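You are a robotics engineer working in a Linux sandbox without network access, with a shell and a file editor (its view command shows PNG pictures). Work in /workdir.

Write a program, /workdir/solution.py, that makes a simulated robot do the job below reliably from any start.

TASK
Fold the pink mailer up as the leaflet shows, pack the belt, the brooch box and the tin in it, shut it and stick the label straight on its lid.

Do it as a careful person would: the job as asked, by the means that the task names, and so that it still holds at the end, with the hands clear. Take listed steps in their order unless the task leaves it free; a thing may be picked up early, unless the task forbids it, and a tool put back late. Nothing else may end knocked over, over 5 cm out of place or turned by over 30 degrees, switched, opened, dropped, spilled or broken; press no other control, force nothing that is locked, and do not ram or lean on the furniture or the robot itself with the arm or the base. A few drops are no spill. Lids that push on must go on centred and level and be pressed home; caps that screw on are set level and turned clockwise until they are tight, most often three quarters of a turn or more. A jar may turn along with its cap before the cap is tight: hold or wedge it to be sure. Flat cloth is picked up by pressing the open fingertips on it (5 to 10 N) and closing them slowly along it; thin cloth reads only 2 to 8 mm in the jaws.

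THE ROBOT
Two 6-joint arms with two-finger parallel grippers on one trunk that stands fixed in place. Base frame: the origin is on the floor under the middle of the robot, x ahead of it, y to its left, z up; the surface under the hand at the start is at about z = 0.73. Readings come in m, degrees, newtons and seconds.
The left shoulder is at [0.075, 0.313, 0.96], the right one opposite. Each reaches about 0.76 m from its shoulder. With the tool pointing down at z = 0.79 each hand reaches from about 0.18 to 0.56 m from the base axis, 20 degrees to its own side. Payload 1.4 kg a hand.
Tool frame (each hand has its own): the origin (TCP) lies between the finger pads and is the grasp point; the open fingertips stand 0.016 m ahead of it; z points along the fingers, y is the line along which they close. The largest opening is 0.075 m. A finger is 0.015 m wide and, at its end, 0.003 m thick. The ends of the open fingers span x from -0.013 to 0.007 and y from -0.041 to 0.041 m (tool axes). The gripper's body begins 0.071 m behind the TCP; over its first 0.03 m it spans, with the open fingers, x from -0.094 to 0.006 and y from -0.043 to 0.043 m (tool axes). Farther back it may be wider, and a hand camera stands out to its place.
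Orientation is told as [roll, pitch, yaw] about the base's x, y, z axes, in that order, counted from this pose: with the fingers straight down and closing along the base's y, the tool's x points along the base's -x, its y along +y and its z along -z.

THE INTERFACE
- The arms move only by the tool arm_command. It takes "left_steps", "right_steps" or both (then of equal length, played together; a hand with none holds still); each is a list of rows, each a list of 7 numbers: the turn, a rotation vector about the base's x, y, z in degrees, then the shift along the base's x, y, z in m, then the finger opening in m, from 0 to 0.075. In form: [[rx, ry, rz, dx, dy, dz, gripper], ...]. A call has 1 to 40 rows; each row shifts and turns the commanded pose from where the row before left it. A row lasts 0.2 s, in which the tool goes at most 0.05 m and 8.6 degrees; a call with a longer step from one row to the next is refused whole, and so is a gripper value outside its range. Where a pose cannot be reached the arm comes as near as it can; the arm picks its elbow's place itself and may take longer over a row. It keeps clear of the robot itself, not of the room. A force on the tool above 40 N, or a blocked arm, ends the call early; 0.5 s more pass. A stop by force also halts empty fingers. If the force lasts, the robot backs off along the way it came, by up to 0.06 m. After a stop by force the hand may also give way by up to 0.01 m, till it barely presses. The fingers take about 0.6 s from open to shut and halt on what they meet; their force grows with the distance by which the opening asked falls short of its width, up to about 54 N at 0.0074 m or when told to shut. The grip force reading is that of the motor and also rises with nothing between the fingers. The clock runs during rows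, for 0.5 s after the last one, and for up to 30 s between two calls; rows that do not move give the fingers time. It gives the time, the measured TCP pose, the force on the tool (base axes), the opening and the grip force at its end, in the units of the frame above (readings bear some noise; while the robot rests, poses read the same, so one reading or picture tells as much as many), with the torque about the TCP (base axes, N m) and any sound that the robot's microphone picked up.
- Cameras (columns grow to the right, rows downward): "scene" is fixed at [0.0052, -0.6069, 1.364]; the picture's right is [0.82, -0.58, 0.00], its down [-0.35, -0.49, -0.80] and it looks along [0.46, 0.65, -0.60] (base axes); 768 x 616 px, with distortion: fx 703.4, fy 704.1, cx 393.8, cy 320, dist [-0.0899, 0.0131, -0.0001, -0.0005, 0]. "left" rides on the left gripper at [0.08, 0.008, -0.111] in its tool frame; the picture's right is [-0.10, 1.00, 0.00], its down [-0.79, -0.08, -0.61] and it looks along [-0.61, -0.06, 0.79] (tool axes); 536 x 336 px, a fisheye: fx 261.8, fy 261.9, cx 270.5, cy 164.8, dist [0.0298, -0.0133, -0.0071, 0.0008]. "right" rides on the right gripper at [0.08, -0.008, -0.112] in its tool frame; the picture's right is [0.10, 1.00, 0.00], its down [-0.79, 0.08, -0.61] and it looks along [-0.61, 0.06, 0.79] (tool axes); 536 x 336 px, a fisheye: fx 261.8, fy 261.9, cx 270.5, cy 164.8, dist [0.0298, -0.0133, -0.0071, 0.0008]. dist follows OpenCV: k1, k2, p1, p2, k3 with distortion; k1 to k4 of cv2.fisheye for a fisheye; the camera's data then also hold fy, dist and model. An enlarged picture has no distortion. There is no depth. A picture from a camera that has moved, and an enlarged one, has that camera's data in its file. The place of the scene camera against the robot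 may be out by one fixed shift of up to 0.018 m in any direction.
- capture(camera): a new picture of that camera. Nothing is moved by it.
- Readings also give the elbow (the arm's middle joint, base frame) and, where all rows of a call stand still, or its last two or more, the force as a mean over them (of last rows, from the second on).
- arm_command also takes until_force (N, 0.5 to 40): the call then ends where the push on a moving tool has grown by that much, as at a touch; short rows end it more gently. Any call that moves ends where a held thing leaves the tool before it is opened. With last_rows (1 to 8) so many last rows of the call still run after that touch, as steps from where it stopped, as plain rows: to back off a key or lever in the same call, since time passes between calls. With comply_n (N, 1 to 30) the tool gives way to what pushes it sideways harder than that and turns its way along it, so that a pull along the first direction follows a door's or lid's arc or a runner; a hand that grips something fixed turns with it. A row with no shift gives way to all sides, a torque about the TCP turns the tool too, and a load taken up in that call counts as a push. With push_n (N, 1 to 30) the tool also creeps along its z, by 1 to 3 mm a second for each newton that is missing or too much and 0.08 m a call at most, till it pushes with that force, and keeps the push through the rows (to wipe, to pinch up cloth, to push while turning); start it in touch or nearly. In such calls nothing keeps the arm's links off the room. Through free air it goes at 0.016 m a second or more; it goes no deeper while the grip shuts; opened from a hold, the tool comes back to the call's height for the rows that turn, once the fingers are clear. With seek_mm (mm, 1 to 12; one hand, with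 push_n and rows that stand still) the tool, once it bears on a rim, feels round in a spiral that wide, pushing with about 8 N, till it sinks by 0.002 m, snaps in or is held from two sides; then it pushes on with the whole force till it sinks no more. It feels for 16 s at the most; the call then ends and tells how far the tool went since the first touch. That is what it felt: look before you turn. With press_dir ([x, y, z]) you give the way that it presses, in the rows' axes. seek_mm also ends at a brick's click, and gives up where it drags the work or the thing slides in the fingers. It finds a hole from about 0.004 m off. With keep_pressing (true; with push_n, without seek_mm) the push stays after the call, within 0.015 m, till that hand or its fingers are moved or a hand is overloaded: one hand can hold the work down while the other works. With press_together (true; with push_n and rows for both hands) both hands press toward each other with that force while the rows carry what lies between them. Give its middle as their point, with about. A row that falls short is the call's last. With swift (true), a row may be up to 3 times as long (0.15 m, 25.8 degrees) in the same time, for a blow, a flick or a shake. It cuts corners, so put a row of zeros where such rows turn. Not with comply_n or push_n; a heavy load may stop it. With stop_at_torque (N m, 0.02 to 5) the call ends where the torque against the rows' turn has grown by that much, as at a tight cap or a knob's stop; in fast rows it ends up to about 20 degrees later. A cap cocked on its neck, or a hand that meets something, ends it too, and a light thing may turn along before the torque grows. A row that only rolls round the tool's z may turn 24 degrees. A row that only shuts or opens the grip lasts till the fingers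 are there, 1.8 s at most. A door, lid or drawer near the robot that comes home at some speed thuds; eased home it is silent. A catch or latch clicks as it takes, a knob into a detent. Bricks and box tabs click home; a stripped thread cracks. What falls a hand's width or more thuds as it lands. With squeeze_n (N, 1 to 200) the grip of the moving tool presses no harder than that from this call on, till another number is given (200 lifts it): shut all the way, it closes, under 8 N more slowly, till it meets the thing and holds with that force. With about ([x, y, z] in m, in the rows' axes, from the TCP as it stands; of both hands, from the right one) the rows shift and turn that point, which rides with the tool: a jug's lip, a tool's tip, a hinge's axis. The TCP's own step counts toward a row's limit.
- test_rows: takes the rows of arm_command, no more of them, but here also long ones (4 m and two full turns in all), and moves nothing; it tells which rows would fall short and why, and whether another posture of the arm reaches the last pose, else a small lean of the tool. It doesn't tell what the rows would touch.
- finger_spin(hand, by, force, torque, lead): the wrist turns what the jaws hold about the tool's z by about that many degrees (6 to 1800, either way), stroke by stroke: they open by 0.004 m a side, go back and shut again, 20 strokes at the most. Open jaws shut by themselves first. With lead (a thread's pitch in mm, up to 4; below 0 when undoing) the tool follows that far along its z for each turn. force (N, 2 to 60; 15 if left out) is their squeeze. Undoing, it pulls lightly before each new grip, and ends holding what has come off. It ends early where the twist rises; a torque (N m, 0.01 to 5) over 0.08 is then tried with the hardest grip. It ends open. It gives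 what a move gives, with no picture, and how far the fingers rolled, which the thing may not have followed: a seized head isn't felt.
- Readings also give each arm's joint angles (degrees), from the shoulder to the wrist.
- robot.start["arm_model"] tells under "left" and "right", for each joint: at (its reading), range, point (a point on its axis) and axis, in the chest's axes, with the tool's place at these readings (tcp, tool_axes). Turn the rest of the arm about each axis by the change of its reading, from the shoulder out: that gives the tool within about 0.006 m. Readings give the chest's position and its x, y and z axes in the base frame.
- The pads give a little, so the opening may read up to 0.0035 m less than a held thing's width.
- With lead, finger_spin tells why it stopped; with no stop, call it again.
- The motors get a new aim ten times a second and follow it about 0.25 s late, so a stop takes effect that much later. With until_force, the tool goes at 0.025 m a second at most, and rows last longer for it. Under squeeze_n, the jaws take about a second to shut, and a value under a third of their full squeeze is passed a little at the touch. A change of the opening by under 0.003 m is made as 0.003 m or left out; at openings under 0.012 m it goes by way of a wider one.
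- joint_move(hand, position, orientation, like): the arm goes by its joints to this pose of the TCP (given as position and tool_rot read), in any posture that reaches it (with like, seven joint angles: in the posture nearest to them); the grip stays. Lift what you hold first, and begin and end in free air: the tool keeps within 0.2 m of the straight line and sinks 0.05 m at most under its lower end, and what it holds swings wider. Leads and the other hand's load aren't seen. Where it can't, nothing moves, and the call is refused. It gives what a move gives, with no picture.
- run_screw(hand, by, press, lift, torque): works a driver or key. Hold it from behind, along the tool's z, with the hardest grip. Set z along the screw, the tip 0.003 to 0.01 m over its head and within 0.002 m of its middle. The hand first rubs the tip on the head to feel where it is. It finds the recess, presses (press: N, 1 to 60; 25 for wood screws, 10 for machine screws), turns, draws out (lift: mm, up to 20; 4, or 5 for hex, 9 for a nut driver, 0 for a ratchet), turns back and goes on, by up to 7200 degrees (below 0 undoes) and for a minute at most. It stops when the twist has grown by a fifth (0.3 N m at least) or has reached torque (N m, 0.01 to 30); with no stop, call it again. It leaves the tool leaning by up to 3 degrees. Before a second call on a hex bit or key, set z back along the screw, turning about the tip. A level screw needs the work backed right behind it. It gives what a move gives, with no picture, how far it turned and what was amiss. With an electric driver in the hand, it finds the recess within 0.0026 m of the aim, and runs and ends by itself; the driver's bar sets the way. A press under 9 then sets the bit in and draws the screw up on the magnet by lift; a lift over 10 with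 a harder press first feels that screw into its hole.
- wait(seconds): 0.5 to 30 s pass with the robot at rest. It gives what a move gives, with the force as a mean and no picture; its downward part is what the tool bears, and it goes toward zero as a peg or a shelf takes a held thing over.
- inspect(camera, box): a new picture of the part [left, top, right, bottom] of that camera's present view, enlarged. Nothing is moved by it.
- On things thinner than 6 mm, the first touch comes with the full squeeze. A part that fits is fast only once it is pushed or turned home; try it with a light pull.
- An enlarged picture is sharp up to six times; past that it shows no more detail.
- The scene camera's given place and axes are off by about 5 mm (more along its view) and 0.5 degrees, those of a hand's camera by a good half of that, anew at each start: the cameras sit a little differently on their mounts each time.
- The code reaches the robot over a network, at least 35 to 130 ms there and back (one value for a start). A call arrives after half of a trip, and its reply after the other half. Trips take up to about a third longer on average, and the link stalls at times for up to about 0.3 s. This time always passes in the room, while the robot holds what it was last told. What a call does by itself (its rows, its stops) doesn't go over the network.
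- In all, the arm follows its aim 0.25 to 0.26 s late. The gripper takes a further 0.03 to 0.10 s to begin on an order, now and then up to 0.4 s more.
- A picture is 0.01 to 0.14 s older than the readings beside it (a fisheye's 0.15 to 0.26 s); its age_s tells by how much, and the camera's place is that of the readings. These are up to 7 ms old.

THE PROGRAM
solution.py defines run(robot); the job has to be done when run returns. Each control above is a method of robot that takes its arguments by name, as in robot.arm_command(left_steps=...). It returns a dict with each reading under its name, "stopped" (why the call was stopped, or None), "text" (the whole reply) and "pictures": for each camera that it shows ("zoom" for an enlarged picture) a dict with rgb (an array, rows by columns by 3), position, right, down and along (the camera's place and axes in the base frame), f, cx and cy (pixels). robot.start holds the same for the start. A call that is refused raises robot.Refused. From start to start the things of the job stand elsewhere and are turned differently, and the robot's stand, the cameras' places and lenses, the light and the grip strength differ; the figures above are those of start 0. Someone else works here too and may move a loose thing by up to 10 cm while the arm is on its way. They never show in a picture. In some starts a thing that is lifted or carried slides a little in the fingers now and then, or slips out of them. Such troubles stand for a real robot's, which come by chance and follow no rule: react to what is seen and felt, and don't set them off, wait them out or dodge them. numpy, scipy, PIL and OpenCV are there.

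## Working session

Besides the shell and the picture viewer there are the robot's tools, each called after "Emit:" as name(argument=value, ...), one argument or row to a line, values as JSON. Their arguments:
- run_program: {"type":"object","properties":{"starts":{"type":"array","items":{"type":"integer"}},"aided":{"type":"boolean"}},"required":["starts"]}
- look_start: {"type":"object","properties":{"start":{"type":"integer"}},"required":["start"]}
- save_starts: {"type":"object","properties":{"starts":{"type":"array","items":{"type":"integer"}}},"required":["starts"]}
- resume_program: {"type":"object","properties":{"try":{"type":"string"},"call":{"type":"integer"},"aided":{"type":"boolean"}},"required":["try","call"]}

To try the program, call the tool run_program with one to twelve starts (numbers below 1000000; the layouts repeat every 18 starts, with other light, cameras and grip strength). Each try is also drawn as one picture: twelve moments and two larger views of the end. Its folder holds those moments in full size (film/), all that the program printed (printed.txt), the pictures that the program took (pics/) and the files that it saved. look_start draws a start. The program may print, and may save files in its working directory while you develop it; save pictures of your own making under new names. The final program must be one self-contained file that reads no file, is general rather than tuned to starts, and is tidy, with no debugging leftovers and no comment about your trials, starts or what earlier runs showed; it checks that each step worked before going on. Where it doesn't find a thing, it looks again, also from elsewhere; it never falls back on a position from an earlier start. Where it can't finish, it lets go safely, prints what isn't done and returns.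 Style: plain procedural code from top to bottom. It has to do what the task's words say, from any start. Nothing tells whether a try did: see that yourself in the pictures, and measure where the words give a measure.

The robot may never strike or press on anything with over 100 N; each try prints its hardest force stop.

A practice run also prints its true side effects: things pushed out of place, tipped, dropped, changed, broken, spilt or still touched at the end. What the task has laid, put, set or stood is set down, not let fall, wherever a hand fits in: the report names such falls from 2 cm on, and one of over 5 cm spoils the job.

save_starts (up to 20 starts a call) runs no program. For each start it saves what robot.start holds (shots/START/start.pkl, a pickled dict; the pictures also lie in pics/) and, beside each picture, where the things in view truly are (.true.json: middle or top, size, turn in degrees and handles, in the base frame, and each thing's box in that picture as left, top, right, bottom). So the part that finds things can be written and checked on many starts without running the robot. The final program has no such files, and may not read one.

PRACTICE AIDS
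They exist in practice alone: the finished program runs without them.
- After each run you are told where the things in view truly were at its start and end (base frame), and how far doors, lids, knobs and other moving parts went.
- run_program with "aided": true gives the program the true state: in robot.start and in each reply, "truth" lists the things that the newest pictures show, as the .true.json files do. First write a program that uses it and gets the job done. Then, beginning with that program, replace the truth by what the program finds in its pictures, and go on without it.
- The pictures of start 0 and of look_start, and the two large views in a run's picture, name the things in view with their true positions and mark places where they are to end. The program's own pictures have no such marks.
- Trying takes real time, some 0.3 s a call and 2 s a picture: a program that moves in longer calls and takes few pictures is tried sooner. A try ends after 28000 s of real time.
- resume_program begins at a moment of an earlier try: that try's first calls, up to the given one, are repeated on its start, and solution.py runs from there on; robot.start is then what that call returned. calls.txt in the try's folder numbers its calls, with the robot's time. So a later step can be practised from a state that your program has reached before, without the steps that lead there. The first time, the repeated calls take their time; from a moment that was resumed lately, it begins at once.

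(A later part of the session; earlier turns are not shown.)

```bash
cd /workdir && cat src/40_vision.py src/45_look.py src/47_things.py
```

```text
# ---------------------------------------------------------------- pictures

def camera_pose(view):
    """Where a hand's camera truly was, by the present calibration."""
    hand, q = view["camera"], view["q"]
    p, R = forward(hand, q + joint_error(hand, q, view["load"]))[:2]
    mount = ARM[hand]["mount"]
    return p + R @ (view["mounted"][0] + mount[:3]), R @ turn(mount[3:]) @ view["mounted"][1]


def take(camera):
    view = dict(STATE["robot"].capture(camera=camera)["pictures"][camera], camera=camera)
    view["eye"], view["axes"] = given_pose(view)
    if camera in HANDS:
        p, R = read_pose(camera)
        view.update(q=read_joints(camera), load=ARM[camera]["load"], gap=read_gap(camera),
                    mounted=(R.T @ (view["eye"] - p), R.T @ view["axes"]))
        view["eye"], view["axes"] = camera_pose(view)
    view["arms"] = {hand: pose(*true_pose(hand), read_gap(hand)) for hand in HANDS}
    add_features(view)
    return view


def arm_mask(view):
    """Where the arms, the gripper that carries the camera too, or the picture's border may hide something."""
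    mask = np.ones(view["rgb"].shape[:2], np.uint8)
    mask[3:-3, 3:-3] = 0
    if view.get("model") == "fisheye":
        rows, columns = np.indices(mask.shape)
        mask[np.hypot(columns - view["cx"], rows - view["cy"]) > 1.03 * view["f"]] = 1
    spokes = np.array([np.eye(3), -np.eye(3)]).reshape(6, 3)
    spokes = unit(np.vstack([spokes, spokes + np.roll(spokes, 1, 0), spokes + np.roll(spokes, 2, 0)]))
    for hand, way in view["arms"].items():
        own = hand == view["camera"]
        pixels = project(view, arm_balls(hand, way)[:, None] + (RADII + (2 if own else 7))[:, None, None] * spokes)
        parts = [np.flatnonzero((GRIPPER[:, 4] == finger) & (GRIPPER[:, 2] > -110)) for finger in (1, -1, 0)]
        for part in parts + ([] if own else [[i - 1, i] for i in range(parts[2][-1] + 1, len(RADII))]):
            corners = pixels[part].reshape(-1, 2)
            corners = corners[np.abs(corners - (view["cx"], view["cy"])).max(1) < 2 * view["f"]]
            if len(corners):
                cv2.fillConvexPoly(mask, cv2.convexHull(corners.astype(np.int32)), 1)
    return mask.astype(np.float32)


def add_features(view):
    """'pink' is high on the card; 'hidden' marks the border and what is as dark as a gripper."""
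    rgb = view["rgb"].astype(np.float32)
    pink = cv2.GaussianBlur((rgb[..., 0] + rgb[..., 2]) / 2 - 0.8 * rgb[..., 1], (0, 0), 0.8)
    light = cv2.GaussianBlur(rgb.mean(2), (0, 0), 1.5)
    hue = cv2.GaussianBlur((rgb[..., 0] + rgb[..., 2]) / 2 - rgb[..., 1], (0, 0), 2)
    dark = (light < 0.5 * np.median(light[hue >= np.percentile(hue, 96)])).astype(np.uint8)
    hidden = cv2.dilate(cv2.morphologyEx(dark, cv2.MORPH_OPEN, np.ones((7, 7))), np.ones((9, 9)))
    hidden[:2] = hidden[-2:] = hidden[:, :2] = hidden[:, -2:] = 1
    view.update({"pink": pink, "hidden": hidden.astype(np.float32), "behind arms": arm_mask(view)})


def project(view, points, eye=None, camera_axes=None):
    """Pixels of points; far outside the picture for those that the lens cannot see."""
    q = (points - (view["eye"] if eye is None else eye)) @ (view["axes"] if camera_axes is None else camera_axes)
    radius = np.hypot(q[..., 0], q[..., 1]) + 1e-9
    angle = np.arctan2(radius, q[..., 2])
    k = view.get("dist", np.zeros(5))
    if view.get("model") == "fisheye":
        seen, t = angle < 1.25, angle
        scale = t * (1 + k[0] * t ** 2 + k[1] * t ** 4 + k[2] * t ** 6 + k[3] * t ** 8) / radius
    else:
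        seen, t = angle < 0.9, np.tan(angle)
        scale = t * (1 + k[0] * t ** 2 + k[1] * t ** 4 + k[4] * t ** 6) / radius
    scale = np.where(seen, scale, 5 / radius)
    return np.stack([view["f"] * scale * q[..., 0] + view["cx"],
                     view.get("fy", view["f"]) * scale * q[..., 1] + view["cy"]], -1)


def sample(image, pixels):
    flat = pixels.reshape(len(pixels), -1, 2).astype(np.float32)
    values = cv2.remap(image, flat[..., 0], flat[..., 1], cv2.INTER_LINEAR, borderMode=cv2.BORDER_REPLICATE)
    return values.reshape(pixels.shape[:-1] + image.shape[2:])


def plane_grid(xs, ys, z):
    x, y = np.meshgrid(xs, ys, indexing="ij")
    return np.stack([x, y, np.full_like(x, z, dtype=float)], -1)


# ---------------------------------------------------------------- finding the flat blank

def search_blank(view):
    """(score, place, yaw) of the flat blank, to a few centimetres."""
    cell = 5.0
    grid = plane_grid(np.arange(0, 900, cell), np.arange(-650, 550, cell), MAILER["place"][2])
    pixels = project(view, grid)
    rgb = sample(view["rgb"], pixels).astype(np.float32)
    seen = (sample(view["hidden"], pixels) < 0.5).astype(np.float32)
    pink = ((rgb[..., 0] + rgb[..., 2]) / 2 - rgb[..., 1]) / (rgb.mean(2) + 20)
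    pink = np.clip(pink - np.percentile(pink[seen > 0], 35), 0, 0.07) * seen
    best = (0.0, MAILER["place"], MAILER["yaw"])
    for yaw in np.arange(-150.0, -29, 4):
        inside = np.zeros((131, 131), np.float32)
        for panel in PANELS.values():
            corners = panel["outline"] @ turn(yaw * UP)[:2, :2].T / cell + 65
            cv2.fillPoly(inside, [np.round(corners[:, ::-1]).astype(np.int32)], 1)
        around = cv2.dilate(inside, np.ones((13, 13))) - inside
        sums = [cv2.filter2D(image, -1, mask, borderType=cv2.BORDER_CONSTANT)
                for mask in (inside, around) for image in (pink, seen)]
        score = (sums[0] / (sums[1] + 50) - sums[2] / (sums[3] + 50)) * np.sqrt(np.abs(sums[1] * sums[3]))
        at = np.unravel_index(score.argmax(), score.shape)
        if score[at] > best[0]:
            best = (float(score[at]), grid[at], yaw)
    return best


def cut_edges(mailer, eye):
    """Points on the cut edges that the eye sees, steps along and out from them, and which have no card behind."""
    frames = panel_frames(mailer)
    points, along, out, slots = [], [], [], []
    for name, (R, t) in frames.items():
        cuts = PANELS[name]["cuts"]
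        face = np.sign((eye - t) @ R[:, 2]) * CARD / 2 * R[:, 2]
        points.append(cuts[:, :2] @ R[:, :2].T + t + face)
        along.append(cuts[:, 2:] @ R[:, :2].T)
        out.append((cuts[:, :1:-1] * (1, -1)) @ R[:, :2].T)
        slots += [name == "base"] * len(cuts)
    points, along, out = np.vstack(points), np.vstack(along), np.vstack(out)
    seen = first_hit(frames, eye, points - 0.3 * out) > 0.99
    free = np.isinf(first_hit(frames, eye, points + 4 * out)) | slots
    return points[seen], along[seen], out[seen], free[seen]


def edge_pixels(view, points, along, out, eye=None, camera_axes=None):
    """Pixels of edge points and the edges' outward normals in the picture."""
    pixels, ahead, beside = (project(view, points + step, eye, camera_axes) for step in (0, along, out))
    normals = unit((ahead - pixels)[:, ::-1] * (1, -1) + 1e-9)
    return pixels, normals * np.where(((beside - pixels) * normals).sum(1) < 0, -1, 1)[:, None]


def nearest_drop(view, pixels, normals, reach):
    """Along each normal, how far off the picture's pink falls most steeply, and by how much."""
    steps = np.arange(-reach - 1, reach + 1.1, 0.5)
    line = pixels[:, None] + steps[:, None] * normals[:, None]
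    profile = np.mean([sample(view["pink"], line + k * normals[:, None, ::-1] * (1, -1)) for k in (-1, 0, 1)], 0)
    steps = steps[2:-2]
    drop = (profile[:, :-4] - profile[:, 4:]) * (1 - sample(view["hidden"], line[:, 2:-2]))
    best = np.clip((drop * np.exp(-0.5 * (steps / reach) ** 2)).argmax(1), 1, len(steps) - 2)
    before, peak, after = (drop[np.arange(len(best)), best + k] for k in (-1, 0, 1))
    shift = 0.25 * np.clip((before - after) / np.minimum(before - 2 * peak + after, -1e-6), -2, 2)
    return steps[best] + shift, peak * (sample(view["hidden"], pixels) < 0.1)


def locate_camera(view, doubt):
    """Fit the camera's pose to the flat blank's edges. Gives (eye, axes, covariance), or None."""
    eye, camera_axes = view["eye"], view["axes"]
    points, along, out, free = cut_edges(MAILER, eye)
    soft = cv2.GaussianBlur(view["pink"], (0, 0), 3)

    def contrast(swing):
        pixels, normals = edge_pixels(view, points[free], along[free], out[free], eye, camera_axes @ turn(swing))
        a, b = pixels - 4 * normals, pixels + 4 * normals
        return ((sample(soft, a) - sample(soft, b)) * (1 - sample(view["hidden"], a)) * (1 - sample(view["hidden"], b))).sum()

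    swings = np.arange(-doubt, doubt + 0.1, 1.5)
    camera_axes = camera_axes @ turn(max(((a, b, c) for a in swings for b in swings for c in swings[::2]), key=contrast))
    prior = np.diag(4 / vec(12, 12, 12, 3, 3, 3) ** 2)
    for reach in (12, 8, 5, 3, 3):
        pixels, normals = edge_pixels(view, points, along, out, eye, camera_axes)
        shift, drop = nearest_drop(view, pixels, normals, reach)
        if (drop > 0).sum() < 80:
            return None
        use = (drop > max(1.5, 0.25 * np.percentile(drop[drop > 0], 85))) & (free | (reach <= 3))
        found = (pixels + shift[:, None] * normals)[use]

        def misses(x):
            return ((project(view, points[use], eye + x[:3], turn(x[3:]) @ camera_axes) - found) * normals[use]).sum(1)

        for _ in range(4):
            miss = misses(np.zeros(6))
            slope = np.array([(misses(0.01 * e) - miss) / 0.01 for e in np.eye(6)]).T
            weighted = slope / (1 + (miss / max(0.5, reach / 5)) ** 2)[:, None]
            information = weighted.T @ slope + prior
            x = -np.linalg.solve(information, weighted.T @ miss + prior @ np.r_[eye - view["eye"], 0, 0, 0])
            eye, camera_axes = eye + x[:3], turn(x[3:]) @ camera_axes
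    if (np.abs(miss) < 1).sum() < max(90, 0.72 * len(miss)):
        return None
    return eye, camera_axes, 2 * np.linalg.inv(information)


def fingertip_corner(view, side):
    """The corner of a fingertip that the hand's own camera sees against what lies ahead, in tool axes."""
    return vec(4.3, side * (view["gap"] / 2 + 2.0), 0)


def find_fingertip(view, side):
    """Pixel of an open fingertip, if it stands out against a light ground."""
    u, v = np.round(project(view, fingertip_corner(view, side), *view["mounted"])).astype(int)
    patch = view["rgb"][v - 20:v + 20, u - 24:u + 24].astype(np.float32).mean(2)
    patch = cv2.resize(patch, None, fx=4, fy=4, interpolation=cv2.INTER_CUBIC)
    finger, ground = np.percentile(patch[-24:], 8), np.median(patch[:60])
    if ground < 1.8 * finger or np.percentile(patch[:24], 2) < 0.7 * ground:
        return None
    dark = cv2.morphologyEx((patch < (finger + ground) / 2).astype(np.uint8), cv2.MORPH_OPEN, np.ones((9, 9)))
    parts = cv2.connectedComponents(dark)[1]
    rows, columns = np.nonzero(parts == np.bincount(parts[-1], dark[-1]).argmax())
    top = columns[rows < rows.min() + 12]
    off = vec((top.mean() - 1.5) / 4 - 24, (rows.min() - 2) / 4 - 20)
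    return vec(u, v) + off if np.ptp(top) <= 40 and np.linalg.norm(off) < 14 else None


def adjust_arms(views, touches=()):
    """Find the joints' offsets and sag, the cameras' mounts and the blank's place that explain all views and touches."""
    place, yaw = vec(*MAILER["place"][:2], TABLE), MAILER["yaw"]
    tips = {}
    for view in views:
        for side, pixel in view["tips"].items():
            tips.setdefault((view["camera"], side), (view, []))[1].append(pixel)

    def misses(x):
        for hand, values in zip(HANDS, USUAL_ERRORS + ERROR_SPREAD * x[4:].reshape(2, 3, 6)):
            ARM[hand].update(zip(("offset", "sag", "mount"), values))
        MAILER.update(place=place + x[:3] * (40, 40, 0.7), yaw=yaw + 8 * x[3])
        frame, out = turn(MAILER["yaw"] * UP), [x]
        for view in views:
            eye, camera_axes = camera_pose(view)
            seen_eye, seen_axes, whiten = view["seen"]
            miss = whiten @ np.r_[eye - on_mailer(*seen_eye), rotvec(camera_axes @ (frame @ seen_axes).T)]
            out.append(miss / (1 + miss @ miss / 25) ** 0.25)
        for (hand, side), (view, pixels) in tips.items():
            mount, (eye, camera_axes) = ARM[hand]["mount"], view["mounted"]
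            pixel = project(view, fingertip_corner(view, side), eye + mount[:3], turn(mount[3:]) @ camera_axes)
            out.append((pixel - np.median(pixels, 0)) / 0.6)
        for hand, q, load in touches:
            p, R = forward(hand, q + joint_error(hand, q, load))[:2]
            miss = (p[2] - overhang(R) - MAILER["place"][2] - CARD) / 0.5
            out.append([miss / (1 + miss ** 2 / 9) ** 0.4])
        return np.concatenate(out)

    misses(least_squares(misses, np.zeros(4 + 2 * USUAL_ERRORS.size), xtol=1e-4, ftol=1e-4).x)
    for hand in HANDS:
        q = ARM[hand]["q"]
        ARM[hand]["aim"] = pose(*forward(hand, q + joint_error(hand, q))[:2], ARM[hand]["aim"]["gap"])


def study(view, doubt):
    """Add to a hand's view where its camera stood on the blank and where its fingertips showed."""
    located = locate_camera(view, doubt)
    if located is None:
        return False
    eye, camera_axes, covariance = located
    play = jacobian(view["camera"], view["q"], eye) * vec(0.08, 0.08, 0.1, 0.15, 0.15, 0.15)
    whiten = np.linalg.cholesky(np.linalg.inv(covariance + play @ play.T + np.diag([0.1] * 3 + [0.002] * 3))).T
    view["seen"] = (in_mailer(eye), turn(-MAILER["yaw"] * UP) @ camera_axes, whiten)
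    tips = {side: find_fingertip(view, side) for side in (1, -1) if view["gap"] > 70}
    view["tips"] = {side: pixel for side, pixel in tips.items() if pixel is not None}
    return True


# ---------------------------------------------------------------- looking at the mailer as it is folded

def view_poses(hand, eye, target):
    """Poses, rolled every way, in which the hand's camera sees a target just over its fingers."""
    place, camera_axes = ARM[hand]["camera"]
    ahead = unit(target - eye)
    aimed = axes(ahead, cross(ahead, Y_AXIS + 0.01)) @ turn(vec(-13, 0, 0)) @ camera_axes.T
    R = np.array([turn(roll * ahead) @ aimed for roll in range(0, 360, 15)])
    return pose(eye - R @ place, R, 75)


def view_from(hand, eyes, target):
    """A picture from the first of some places that the hand's camera can take, or None."""
    for eye in eyes:
        ways = view_poses(hand, eye, target)
        q, margin = inverse(hand, ways["p"], ways["R"])
        fit = np.flatnonzero((margin > 10) & (clearance(hand, ways) > 35))
        if len(fit):
            best = fit[np.abs(q[fit] - ARM[hand]["q"]).sum(1).argmin()]
            travel(hand, pose(ways["p"][best], ways["R"][best], 75), rest=2)
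            return take(hand)
    note("no view", hand, in_mailer(eyes[0]))  #dev
    return None


def mailer_views(hand):
    s = SIDE[hand]
    views = []
    for x, y, z in ((190, -90, 270), (270, 50, 230), (70, -30, 380)):
        eyes = [on_mailer(s * (x + dx), y + dy, z + dz) for dx, dy, dz in
                ((0, 0, 0), (0, 0, 35), (30, 25, 35), (30, -30, 35), (60, 0, 70), (0, 50, 70), (90, -40, 70))]
        views.append(view_from(hand, eyes, on_mailer(0, 15, 55)))
    return [view for view in views if view]


def look(*names):
    """With the hands that are free, find where the mailer lies and how far these panels are folded."""
    views = []
    for hand in HANDS:
        if not ARM[hand]["way_out"]:
            views += mailer_views(hand)
            go_home(hand)
    fit_mailer(views, names)


# ---------------------------------------------------------------- finding the other things
# A thing is found where its colour stands out most along its outline. Colours are logarithms, which the light only shifts.

def prism(corners, step, height, colour, yaws=(0,), lean=0.0):
    """Points round the foot of a thing and their outward normals; with a lean, round a sheet that leans back."""
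    x, y, dx, dy = edge_samples([corners], step).T
    T = turn(lean * X_AXIS)
    return dict(points=np.c_[x, y, 0 * x] @ T.T, normals=np.c_[dy, -dx, 0 * x] @ T.T, height=height, colour=colour,
                yaws=np.array(yaws, float), step=step)


def oblong(width, length, front=None):
    front = -length / 2 if front is None else front
    return [(-width / 2, front), (width / 2, front), (width / 2, front + length), (-width / 2, front + length), (-width / 2, front)]


def whiteness(r, g, b):
    return 1.5 * np.minimum(g, b)


SHAPES = {"belt": prism(circle(0, 0, 26, 0, 360, 25), 6, 16, lambda r, g, b: 1.3 * (r - g - (r + g + b) / 6)),
          "tin": prism(circle(0, 0, 23, 0, 360, 25), 6, 16, lambda r, g, b: g - np.maximum(r, b)),
          "brooch box": prism(oblong(50, 44), 6, 16, lambda r, g, b: b - g, range(0, 180, 15)),
          "tray": prism(oblong(110, 260), 14, 12, lambda r, g, b: r - b, range(0, 180, 6)),
          "label": prism(oblong(56, 76), 7, 0, whiteness, range(-140, -39, 10)),
          "leaflet": prism(oblong(420, 297, 0), 20, 0, whiteness, range(-115, -64, 5), 62)}
THINGS = {}
CLEAR = 0.2
FEEDER_TOP = 75.5


def standing_out(views, images, shape, spots, width):
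    """How well a thing shows at each of some spots (x, y, z, yaw), from 0 to 1, within a width of its outline."""
    c, s = cos(spots[:, None, 3:]), sin(spots[:, None, 3:])
    points, normals = (c * v * (1, 1, 0) + s * cross(UP, v) + v * UP for v in (shape["points"], shape["normals"]))
    points = points + spots[:, None, :3]
    total = weight = 0
    for view, image in zip(views, images):
        rim = points + shape["height"] * UP * (dot(view["eye"] - points, normals) < 0)
        inner, outer = project(view, rim - width * normals), project(view, rim + width * normals)
        seen = (1 - sample(view["behind arms"], inner)) * (1 - sample(view["behind arms"], outer))
        total = total + (np.tanh((sample(image, inner) - sample(image, outer)) / 0.6) * seen).sum(1)
        weight = weight + seen.sum(1)
    return total / np.maximum(weight, 0.7 * len(shape["points"]) * len(views) ** 0.5)


def locate(name, views, middle, reach):
    """The foot, yaw and clearness of a thing, at the best of the places within reach of a middle."""
    shape = SHAPES[name]
    images = [shape["colour"](*np.log(cv2.GaussianBlur(view["rgb"].astype(np.float32), (0, 0), 0.8) + 8).transpose(2, 0, 1))
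              for view in views]
    step = shape["step"]
    xs, ys = (m + np.arange(-r, r + 1, step) for m, r in zip(middle, np.broadcast_to(reach, 2)))
    spots = np.stack(np.meshgrid(xs, ys, middle[2:], shape["yaws"]), -1).reshape(-1, 4)
    scores = np.concatenate([standing_out(views, images, shape, part, 0.8 * step)
                             for part in np.array_split(spots, len(spots) // 2000 + 1)])
    spots = spots[np.argsort(-scores)[:12]]
    spin = np.ptp(shape["yaws"][:2]) / step
    moves = np.stack(np.meshgrid((-1, 0, 1), (-1, 0, 1), 0, (-spin, 0, spin)), -1).reshape(-1, 4)
    for size in step * 0.72 ** np.arange(2, 11):
        spots = np.unique((spots[:, None] + size * moves).reshape(-1, 4), axis=0)
        scores = standing_out(views, images, shape, spots, max(1.5 * size, 0.25 * step))
        spots = spots[np.argsort(-scores)[:3]]
    return dict(foot=spots[0, :3], yaw=spots[0, 3], clearness=scores.max())


def furnish():
    """Boxes round the things that the hands and the mailer are to keep clear of."""
    def box(name, middle, half, lean=0.0):
        R = turn(THINGS[name]["yaw"] * UP) @ turn(lean * X_AXIS)
        return THINGS[name]["foot"] + R @ vec(*middle), R, vec(*half)

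    ROOM.clear()
    ROOM.update(tray=box("tray", (0, 0, 6), (55, 130, 6)), leaflet=box("leaflet", (0, 148, -5), (210, 149, 5), 62),
                feeder=box("feeder", (0, 45, -38), (60, 59, 38)))
    if THINGS["label"]["foot"][2] > MAILER["place"][2] + FEEDER_TOP - 5:
        ROOM["label"] = box("label", (0, 0, 0), (28, 38, 1))
    ROOM.update({name: box(name, (0, 0, 8), (23, 23, 8)) for name in GOODS if not is_inside(THINGS[name]["foot"])})


def is_inside(point):
    return (np.abs(in_mailer(point)[:2]) < (82, 54)).all()


def on_ground(point):
    """The point under this one on the tray's floor, on the mailer's base or on the table."""
    in_tray = (np.abs((point - THINGS["tray"]["foot"]) @ turn(THINGS["tray"]["yaw"] * UP))[:2] < (55, 130)).all()
    return vec(*point[:2], MAILER["place"][2] + (6 if in_tray else CARD * is_inside(point)))


def spot(name, views, middle, reach):
    """Note where a thing is, if it shows clearly within reach of a middle."""
    found = locate(name, views, middle, reach) if views else dict(clearness=0)
    if name in GOODS and found["clearness"] > CLEAR:
        found = locate(name, views, on_ground(found["foot"]), 6)
    note("spot", name, len(views), *found.values(), off_truth(name, found))  #dev
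    if found["clearness"] > CLEAR:
        THINGS[name] = found
    return found["clearness"] > CLEAR


def view_over(hand, point, height=250):
    out = unit((point - SHOULDER[hand]) * (1, 1, 0))
    view = view_from(hand, [point + (height + up) * UP - back * out for back in (50, 110, 170, 0, 230, 290) for up in (0, 50, -40)], point)
    keep("thing", [view] if view else [])  #dev
    return [view] if view else []


def survey():
    """Find the tray and its things on the left, the label on the right, and the leaflet behind the blank."""
    edge, table = STATE["table edge"], MAILER["place"][2]
    searches = (("left", 300, {"tray": 0, **dict.fromkeys(GOODS, 6)}), ("right", -330, {"label": FEEDER_TOP}))
    ahead = []
    for hand, y, heights in searches:
        views, missing = [], list(heights)
        for dx, dy in ((0, 0), (130, -70), (-90, 90), (130, 120), (-90, -110)):
            views += view_over(hand, vec(edge + 200 + dx, y + dy * np.sign(y), table), 400)
            if len(views) > 1:
                missing = [name for name in missing if not spot(name, views, vec(edge + 260, y, table + heights[name]), (260, 230))]
            if not missing:
                break
        if missing:
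            raise Failed(f"the {missing[0]} was not found")
        ahead += [view_from(hand, [vec(edge + x, 0.5 * y, 1100) for x in (110, 70, 150, 30)], vec(edge + 470, -60, table + 80))]
        go_home(hand)
    if not spot("leaflet", [view for view in ahead if view], vec(edge + 460, -60, table), (100, 300)):
        raise Failed("the leaflet was not found")
    THINGS["feeder"] = THINGS["label"]
    furnish()


def look_for(name, hand, places):
    """Find a thing anew, at the first of some places near which it shows."""
    for place in places:
        if spot(name, view_over(hand, place), place, 150):
            furnish()
            return
    raise Failed(f"the {name} is not to be seen")
```

```bash
cd /workdir && cat src/50_start.py src/60_moves.py src/70_place.py
```

```text
# ---------------------------------------------------------------- first look and calibration

def leaning(hand, point, tilt, roll=0.0, swing=0.0):
    """Tool axes that point down and, by the tilt, away from the shoulder."""
    out = turn(swing * UP) @ unit((point - SHOULDER[hand]) * (1, 1, 0))
    z = sin(tilt) * out - cos(tilt) * UP
    return turn(roll * z) @ axes(z, -out)


def find_blank():
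    """Look from above, from several places if need be, until the blank's outline fits a picture."""
    for x, y in ((290, 110), (360, 170), (250, 40), (330, 260)):
        for hand in HANDS[::-1]:
            point = vec(x, -y * SIDE[hand], 930)
            travel(hand, pose(point, leaning(hand, point, 8, 0, -15 * SIDE[hand]), 75), rest=2)
            view = take(hand)
            _, MAILER["place"], MAILER["yaw"] = search_blank(view)
            if study(view, 4.5):
                adjust_arms([view])
                return view
            travel(hand, home(hand))
    raise Failed("the flat mailer was not found")


def calibration_poses(hand, view):
    """Varied poses from which the hand's camera sees much of the blank."""
    chance = np.random.default_rng(1)
    edges = cut_edges(MAILER, view["eye"])[0]
    ways = []
    for roll in np.tile([-75, -40, 0, 40, 75], 150):
        point = on_mailer(*chance.uniform((-150, -120, 115), (150, 80, 150)))
        way = pose(point, leaning(hand, point, chance.uniform(0, 40), roll, chance.uniform(-50, 50)), 75)
        pixels = project(view, edges, point + way["R"] @ view["mounted"][0], way["R"] @ view["mounted"][1])
        shown = ((np.abs(pixels - (view["cx"], 105)) < (230, 95)).all(1)).mean()
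        if (shown > 0.55 and sum(r == roll for r, _ in ways) < 2 and inverse(hand, point, way["R"])[1] > 12
                and clearance(hand, way) > 45):
            ways.append((roll, way))
    return [way for _, way in sorted(ways, key=lambda item: inverse(hand, item[1]["p"], item[1]["R"])[0][5])]


def touch_blank(hand):
    """Joint readings with the fingertips resting on the card, which tell their height."""
    touches = []
    for x, y in ((110, 0), (20, 120), (20, -85)):
        point = on_mailer(SIDE[hand] * x, y, CARD)
        tilts = [t for t in range(0, 50, 8) if inverse(hand, point + 30 * UP, leaning(hand, point, t))[1] > 12]
        ways = [pose(point, leaning(hand, point, tilt, roll)) for tilt in tilts for roll in (0, 50, -50)]
        ways = [way for way in ways if room_gaps(hand, way, []).min() > 25]
        if ways:
            press_on(hand, shifted(ways[0], overhang(ways[0]["R"]) * UP), 4)
            touches.append((hand, read_joints(hand), ARM[hand]["load"]))
            release(hand)
    travel(hand, home(hand))
    return touches


def calibrate():
    """The blank, whose outline is known, serves to measure where the hands truly are."""
    for hand in HANDS:
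        aim = ARM[hand]["aim"]
        move({hand: pose(aim["p"] + UP * max(0, 940 - aim["p"][2]), aim["R"], aim["gap"])})
        jump(hand, home(hand))
    views = [find_blank()]
    for hand in (views[0]["camera"], other(views[0]["camera"])):
        good = 0
        for way in calibration_poses(hand, views[0]):
            travel(hand, way, rest=2)
            view = take(hand)
            if study(view, 3 if good > 2 else 7.5):
                views.append(view)
                good += 1
                if good == 3:
                    adjust_arms(views)
        travel(hand, home(hand))
        note("calibration views", hand, good)  #dev
        if good < 4:
            raise Failed(f"the {hand} hand's camera does not make out the mailer")
    adjust_arms(views)
    touches = []
    for hand in HANDS:
        jump(hand, home(hand))
        touches += touch_blank(hand)
    adjust_arms(views, touches)
    STATE["table edge"] = outline_points()[:, 0].min() - 8
    note("calibrated", MAILER["place"], MAILER["yaw"], [(ARM[h]["offset"], ARM[h]["mount"]) for h in HANDS])  #dev
    note("touch misses", [round(forward(h, q + joint_error(h, q, l))[0][2] - 733 - overhang(forward(h, q)[1]), 1) for h, q, l in touches])  #dev
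    return views


# ---------------------------------------------------------------- ways of handling the card
# A hand that is at work has a way out, by which it leaves when it is done or when something goes wrong.

def tool(z, x):
    """Tool axes from directions in the mailer's frame."""
    return axes(along_mailer(*z), along_mailer(*x))


def slanted(tilt, heading, roll=0.0):
    """Tool axes that point down and, by the tilt, along a heading in the mailer's frame (0 is X, 90 is Y)."""
    out = vec(cos(heading), sin(heading), 0)
    R = tool(sin(tilt) * out - cos(tilt) * UP, -out)
    return turn(roll * R[:, 2]) @ R


def overhang(R, thickness=3.0):
    """How far the lowest corner of a fingertip lies under the middle of its end."""
    return 4.0 * abs(R[2, 0]) + thickness * abs(R[2, 1])


def shifted(way, shift=(0, 0, 0), **changes):
    return {**way, "p": way["p"] + shift, **changes}


def slack(way, rise=0.0):
    return shifted(way, rise * UP, force=np.zeros(3), torque=np.zeros(3))


def carried(way, place, yaw):
    """A waypoint as it is when the mailer has gone to another place."""
    T = turn((yaw - MAILER["yaw"]) * UP)
    return {**way, "p": place + (way["p"] - MAILER["place"]) @ T.T, "R": T @ way["R"], "force": way["force"] @ T.T}


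def pause(seconds):
    STATE["reply"] = STATE["robot"].wait(seconds=seconds)


def enter(hand, path, bulk=0.0):
    """Go to the beginning of a path, which is also the way out."""
    travel(hand, path[0], rest=0, bulk=bulk)
    ARM[hand]["way_out"] = path[::-1]


def release(hand, way_out=None):
    """Ease off, open as far as on the way in, and leave."""
    way, out = ARM[hand]["aim"], way_out or ARM[hand]["way_out"]
    ARM[hand]["way_out"] = []
    if out:
        out = out[np.argmin([np.linalg.norm(w["p"] - way["p"]) for w in out]):]
        out = [pose(w["p"], w["R"], w["gap"]) for w in out]
        opened = pose(way["p"], way["R"], out[0]["gap"])
        if opened["gap"] > way.get("shut", way["gap"]) + 3:
            move({hand: slack(way)}, push=3, rest=0)
            out = [opened, opened] + out
        move({hand: out}, speed=11, rest=0, squeeze_n=200)


def withdraw():
    """Both hands let go, the one that holds the mailer down last, and go home."""
    order = sorted(HANDS, key=lambda hand: ARM[hand].get("holding", False))
    for hand in order:
        release(hand)
        ARM[hand]["holding"] = False
    STATE["at work on"] = ()
    for hand in order[::-1]:
        go_home(hand)


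def go_home(hand):
    way = ARM[hand]["aim"]
    if np.linalg.norm(way["p"] - home(hand)["p"]) > 15:
        travel(hand, home(hand), rest=0)


def land(hand, way):
    """From above a place, come down gently and then press as the waypoint says."""
    move({hand: slack(way, 5)}, speed=8, rest=0)
    move({hand: [slack(way, -1.5), shifted(way, force=-4 * UP)]}, speed=1.5, push=1, rest=0)
    move({hand: way}, push=3)


def press_on(hand, way, force):
    enter(hand, [slack(way, 25), slack(way, 8), slack(way)])
    land(hand, shifted(way, force=-force * UP))
    show(hand, "press")  #dev


def hold(hand, spots, beside, folds, force=18.0, gaps=(60, 40, 0)):
    """Press the mailer down at one of some spots, out of the way of the other hand and of the coming folds."""
    best, least = None, np.inf
    for rank, gap in enumerate(gaps):
        level = (np.abs(JAW_LINE[:, 2]) < 0.02) | (gap == 0)
        for spot in spots:
            k = knot((*spot, CARD)[:3], -UP, [{}, *folds], -force * UP, gap, only=level & (POINTING[:, 2] < -0.55))
            stances, cost, _ = knot_costs(hand, k, beside)
            way = knot_pose(k, stances)
            cost = cost + crowding(hand, slack(way, 25), k["shapes"][:1], beside[:1]) + 60 * rank
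            cost = cost + 0.01 * np.degrees(np.arccos(-POINTING[stances, 2])) ** 2
            if len(cost) and cost.min() < least:
                best, least = knot_pose(k, stances[cost.argmin()]), cost.min()
    note("hold", hand, least)  #dev
    if best is None:
        raise Failed(f"there is no room for the {hand} hand to hold the mailer")
    press_on(hand, best, force)
    ARM[hand]["holding"] = True


def pinch(hand, path):
    """Go in along a path and shut the fingers on the faces of a panel."""
    enter(hand, path)
    settle(hand)
    move({hand: path[1:]}, speed=10)
    settle(hand)
    move({hand: shifted(path[-1], gap=CARD, shut=0)}, rest=3, squeeze_n=200)
    show(hand, f"pinched {read_gap(hand):.1f}")  #dev
    if not 1 < read_gap(hand) < 5:
        raise Failed(f"the {hand} hand did not get hold of the card")
    ARM[hand]["holding"] = True


def bear(hand, force, point=None):
    """Bear down on what a hand has pinched, as if at another point if one is given."""
    way = ARM[hand]["aim"]
    lever = np.zeros(3) if point is None else point - way["p"]
    move({hand: shifted(way, force=-force * UP, torque=cross(lever, -force * UP) / 1000)}, push=2.5, rest=0)


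def softness(hand, direction):
    """Millimetres by which the fingertips give to a newton."""
    slopes = direction @ jacobian(hand, ARM[hand]["q"])[:3]
    return float((np.degrees(slopes) / 1000 / STIFFNESS) @ slopes)


def follow(hand, path, hinge, axis, most=3.0):
    """Push a flap round its crease, as hard as it takes to keep up with the waypoints; the other hand bears the push."""
    holder, extra, moved = other(hand), 0.0, np.zeros(3)
    grip, (p0, R0) = ARM[holder]["aim"], true_pose(holder)
    for aim in path:
        lag = 0.0
        for _ in range(3):
            way = shifted(aim, moved, force=turn(-lag / 2 * axis) @ (aim["force"] + extra * unit(aim["force"])))
            back = -0.8 * way["force"] * (1, 1, 0)
            brace = dict(grip, force=grip["force"] + back, torque=cross(way["p"] - grip["p"], back) / 1000)
            move({hand: way, holder: brace}, speed=8, push=2, rest=0)
            p, R = true_pose(holder)
            moved = p + R @ R0.T @ (hinge - p0) - hinge
            aimed, got = cross(axis, aim["p"] - hinge), cross(axis, true_pose(hand)[0] - hinge - moved)
            lag = angle_of(got @ aimed, cross(got, aimed) @ axis)
            note(f"lag {lag:.0f} r {np.linalg.norm(got):.0f} extra {extra:.1f} moved {moved.round()}", tstr())  #dev
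            behind = np.radians(lag) * np.linalg.norm(aimed)
            last, extra = extra, float(np.clip(extra + 0.7 * behind / softness(hand, unit(aimed)), -0.7, most))
            if lag < 10 or last == most:
                break


def fold_flap(hand, name, spot, top, forces, reach=42):
    """Fold a flap over with the shut fingers, while the other hand holds the mailer. The spot is on its crease."""
    start, hinge, frame = fold(name), on_panel(name, *spot), panel_axes(name, {name: 0})
    out, face = PANELS[name]["out"] @ frame, frame[2]

    def at(angle, r=reach, away=0.0, share=1.0, rise=0.0):
        push = -sin(angle) * out + cos(angle) * face
        point = hinge + r * (cos(angle) * out + sin(angle) * face) - (CARD / 2 + away) * push + rise * UP
        force = share * (np.interp(angle, (55, 90), forces) if start < 20 else forces[1])
        return knot(point, push, {name: angle}, force * push, only=POINTING @ push > -0.5, panel=name)

    angles = np.linspace(start, top, int((top - start) / 15) + 2)[1:]
    path = plan(hand, [at(start, reach + 26, 14, 0, 20), at(start, away=12, share=0), at(start, share=0),
                       *(at(angle) for angle in angles)])
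    grip = ARM[other(hand)]["aim"]
    enter(hand, path)
    move({hand: path[1]}, speed=10)
    settle(hand)
    move({hand: path[2]}, speed=6, rest=0)
    follow(hand, path[3:], on_mailer(*hinge), along_mailer(*cross(out, face)))
    pause(2)
    closeup(); show(hand, name)  #dev
    rest = MAILER["folds"][name] = 0.6 * (top - 9)
    back = [slack(way) for way, angle in zip(path[2:], (start, *angles)) if angle > rest - 28][::-1]
    move({hand: back + [shifted(back[-1], 35 * along_mailer(*out) + 15 * UP)], other(hand): grip}, speed=12, rest=0)
    ARM[hand]["way_out"] = []


# ---------------------------------------------------------------- bringing the mailer to where the hands have room

BEST_PLACE, BEST_YAW = vec(350, -15), -90.0
BASE_CORNERS = [(-70, -56, 0), (70, -56, 0)]


def outline_points():
    return np.vstack([PANELS[name]["cuts"][::3, :2] @ R[:, :2].T + t for name, (R, t) in folded().items()])


def can_slide(outline, place, yaw):
    """Whether the mailer can go straight to a place without brushing anything."""
    places = [(MAILER["place"] + t * (place - MAILER["place"]), MAILER["yaw"] + t * (yaw - MAILER["yaw"])) for t in np.linspace(0, 1, 9)]
    rooms = box_gaps(np.array([p + outline @ turn(a * UP).T for p, a in places]), ROOM.values()).min(1)
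    return rooms.min() > min(rooms[0] - 2, 10) and rooms[-1] > min(rooms[0] - 1, 14)


def work(hand, paths, spot=None, force=16):
    """A hand, the paths that it may choose from, and the poses in which the other hand could hold a spot down meanwhile."""
    paths, s = list(paths), SIDE[other(hand)]
    holds = spot and stacked([pose(on_mailer(*spot, CARD), slanted(tilt, 90 + s * heading, roll), 0, -force * UP)
                              for tilt in (12, 34) for heading in (30, 80, 130, 180) for roll in (-60, 0, 60, 180)])
    return dict(hand=hand, paths=paths, ways=stacked([stacked(path[1:3] + path[4::3] + path[-1:]) for path in paths]), holds=holds,
                tolls=np.zeros(len(paths)))


def some(ways, which):
    return {key: value[which] for key, value in ways.items()}


def choose(job, place, yaw, limit=np.inf):
    """How short of room the hands would be at a work if the mailer lay at a place, and by which path."""
    hand, ways, best = job["hand"], carried(job["ways"], place, yaw), (limit, None)
    reached = np.flatnonzero(inverse(hand, ways["p"], ways["R"])[1].min(1) > 3)
    for first in range(0, len(reached), 12):
        batch = reached[first:first + 12]
        for cost, i in zip(crowding(hand, some(ways, batch), [], []).max(1) + job["tolls"][batch], batch):
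            if job["holds"] and cost < best[0] - 10:
                cost += crowding(other(hand), carried(job["holds"], place, yaw), [], [some(ways, (i, k)) for k in (0, -3, -1)]).min()
            if cost < best[0] - 10:
                best = (cost, job["paths"][i])
            if best[0] < 15 + job["tolls"][i]:
                return best
    return best


def best_path(job):
    cost, path = choose(job, MAILER["place"], MAILER["yaw"])
    note("room", job["hand"], cost)  #dev
    if path is None:
        raise Failed(f"there is no room for the {job['hand']} hand to work")
    return path


def find_place(options, supported=BASE_CORNERS, toll=0.0):
    """(place, yaw, number of the option) with the most room for one of some lists of works; a move costs a toll."""
    outline, here = in_mailer(outline_points()), vec(*MAILER["place"][:2], MAILER["yaw"])
    spots = np.stack(np.meshgrid(np.arange(270, 481, 8), np.arange(-210, 151, 15), np.arange(-130, -49, 8)), -1).reshape(-1, 3)
    spots = np.vstack([here, spots])
    costs = (((spots - (*BEST_PLACE, BEST_YAW)) / (10, 25, 4)) ** 2).sum(1) + 0.05 * np.linalg.norm(spots - here, axis=1)
    costs[1:] += toll
    least, best = 1500.0, None
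    for i in np.argsort(costs):
        if costs[i] >= least:
            break
        place, yaw = vec(*spots[i, :2], MAILER["place"][2]), float(spots[i, 2])
        if (place + supported @ turn(yaw * UP).T)[:, 0].min() > STATE["table edge"] + 6 * (i > 0) and can_slide(outline, place, yaw):
            for number, works in enumerate(options):
                cost = costs[i] + 30 * number
                for job in works:
                    cost += choose(job, place, yaw, least - cost + 1)[0] if cost < least else 0
                if cost < least:
                    least, best = cost, (place, yaw, number)
    if best is None:
        raise Failed("there is no place where the hands have room")
    note("place", least, *best)  #dev
    return best


def is_here(place, yaw):
    return np.linalg.norm(place - MAILER["place"]) < 1 and abs(yaw - MAILER["yaw"]) < 1


def slide(hand, place, yaw):
    """Move the mailer by a wall that the hand has pinched."""
    way = slack(ARM[hand]["aim"])
    goal = carried(way, place, yaw)
    move({hand: [way, slack(way, 2), slack(goal, 2), goal]}, speed=10, spin=3)
    ARM[hand]["way_out"] = [carried(w, place, yaw) for w in ARM[hand]["way_out"]]
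    MAILER.update(place=place, yaw=yaw)


def front_pinches(hand, place, yaw):
    """Paths onto the front wall from the hand's own side, each with its pose at the place where the mailer is to go."""
    s, lean = SIDE[hand], turn((fold("front wall") - 90) * along_mailer(-1, 0, 0))
    for tilt in (38, 30, 22, 46):
        for x in (38, 30):
            way = pose(on_mailer(*on_panel("front wall", s * x, -88.5)), lean @ slanted(tilt, 90 + 90 * s), 32)
            yield [shifted(way, 45 * UP), way, carried(shifted(way, force=-10 * UP), place, yaw)]


def hold_front(hands, place, yaw):
    """Pinch the front wall with the first of the hands that has room, set it upright and slide the mailer to a place."""
    plans = [(*least_crowded(hand, front_pinches(hand, place, yaw), [], []), hand) for hand in hands]
    _, path, hand = min(plans, key=lambda plan: plan[0])
    note("room", hand, _)  #dev
    if path is None:
        raise Failed("there is no room to take hold of the front wall")
    go_home(other(hand))
    pinch(hand, path[:2])
    way, upright = ARM[hand]["aim"], turn((fold("front wall") - 90) * along_mailer(1, 0, 0))
    crease = on_mailer(0, -54, CARD / 2)
    move({hand: dict(way, p=crease + upright @ (way["p"] - crease), R=upright @ way["R"])}, spin=3, rest=0)
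    MAILER["folds"]["front wall"] = 90.0
    slide(hand, place, yaw)
    return hand


def drag(place, yaw, height=CARD):
    """Press both open fingertips on the flat blank, or on the shut lid, and move the mailer."""
    force, best = 8.0, (np.inf,)
    for hand in HANDS:
        for spot in ((0, 10), (0, 50), (0, -30), (0, 90)) if height == CARD else ((0, 0),):
            k = knot((*spot, height), -UP, force=-force * UP, gap=70, only=(np.abs(JAW_LINE[:, 2]) < 0.02) & (POINTING[:, 2] < -0.8))
            stances, cost, _ = knot_costs(hand, k)
            cost = cost + crowding(hand, carried(knot_pose(k, stances), place, yaw), [])
            cost = cost + 0.05 * np.degrees(np.arccos(-POINTING[stances, 2])) ** 2 + 0.2 * abs(spot[1] - 30)
            if len(cost) and cost.min() < best[0]:
                best = (cost.min(), hand, knot_pose(k, stances[cost.argmin()]))
    if len(best) == 1:
        raise Failed("there is no room to move the blank")
    _, hand, way = best
    note("room", hand, _)  #dev
    press_on(hand, way, force)
    goal, radius = carried(way, place, yaw), way["gap"] / 2
    motion = unit(np.r_[goal["p"] - way["p"], np.radians(yaw - MAILER["yaw"]) * radius])
    rub = dict(force=force * (0.7 * motion[:3] - UP), torque=0.7 * force * motion[3] * radius / 1000 * UP)
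    move({hand: [dict(way, **rub), dict(goal, **rub)]}, speed=6, spin=2, push=2)
    closeup(); show(hand, "dragged")  #dev
    p, R = true_pose(hand)
    end = dict(goal, p=vec(*p[:2], goal["p"][2]))
    move({hand: end}, push=2, rest=0)
    release(hand, [slack(end), slack(end, 25)])
    MAILER.update(place=place, yaw=yaw)
```

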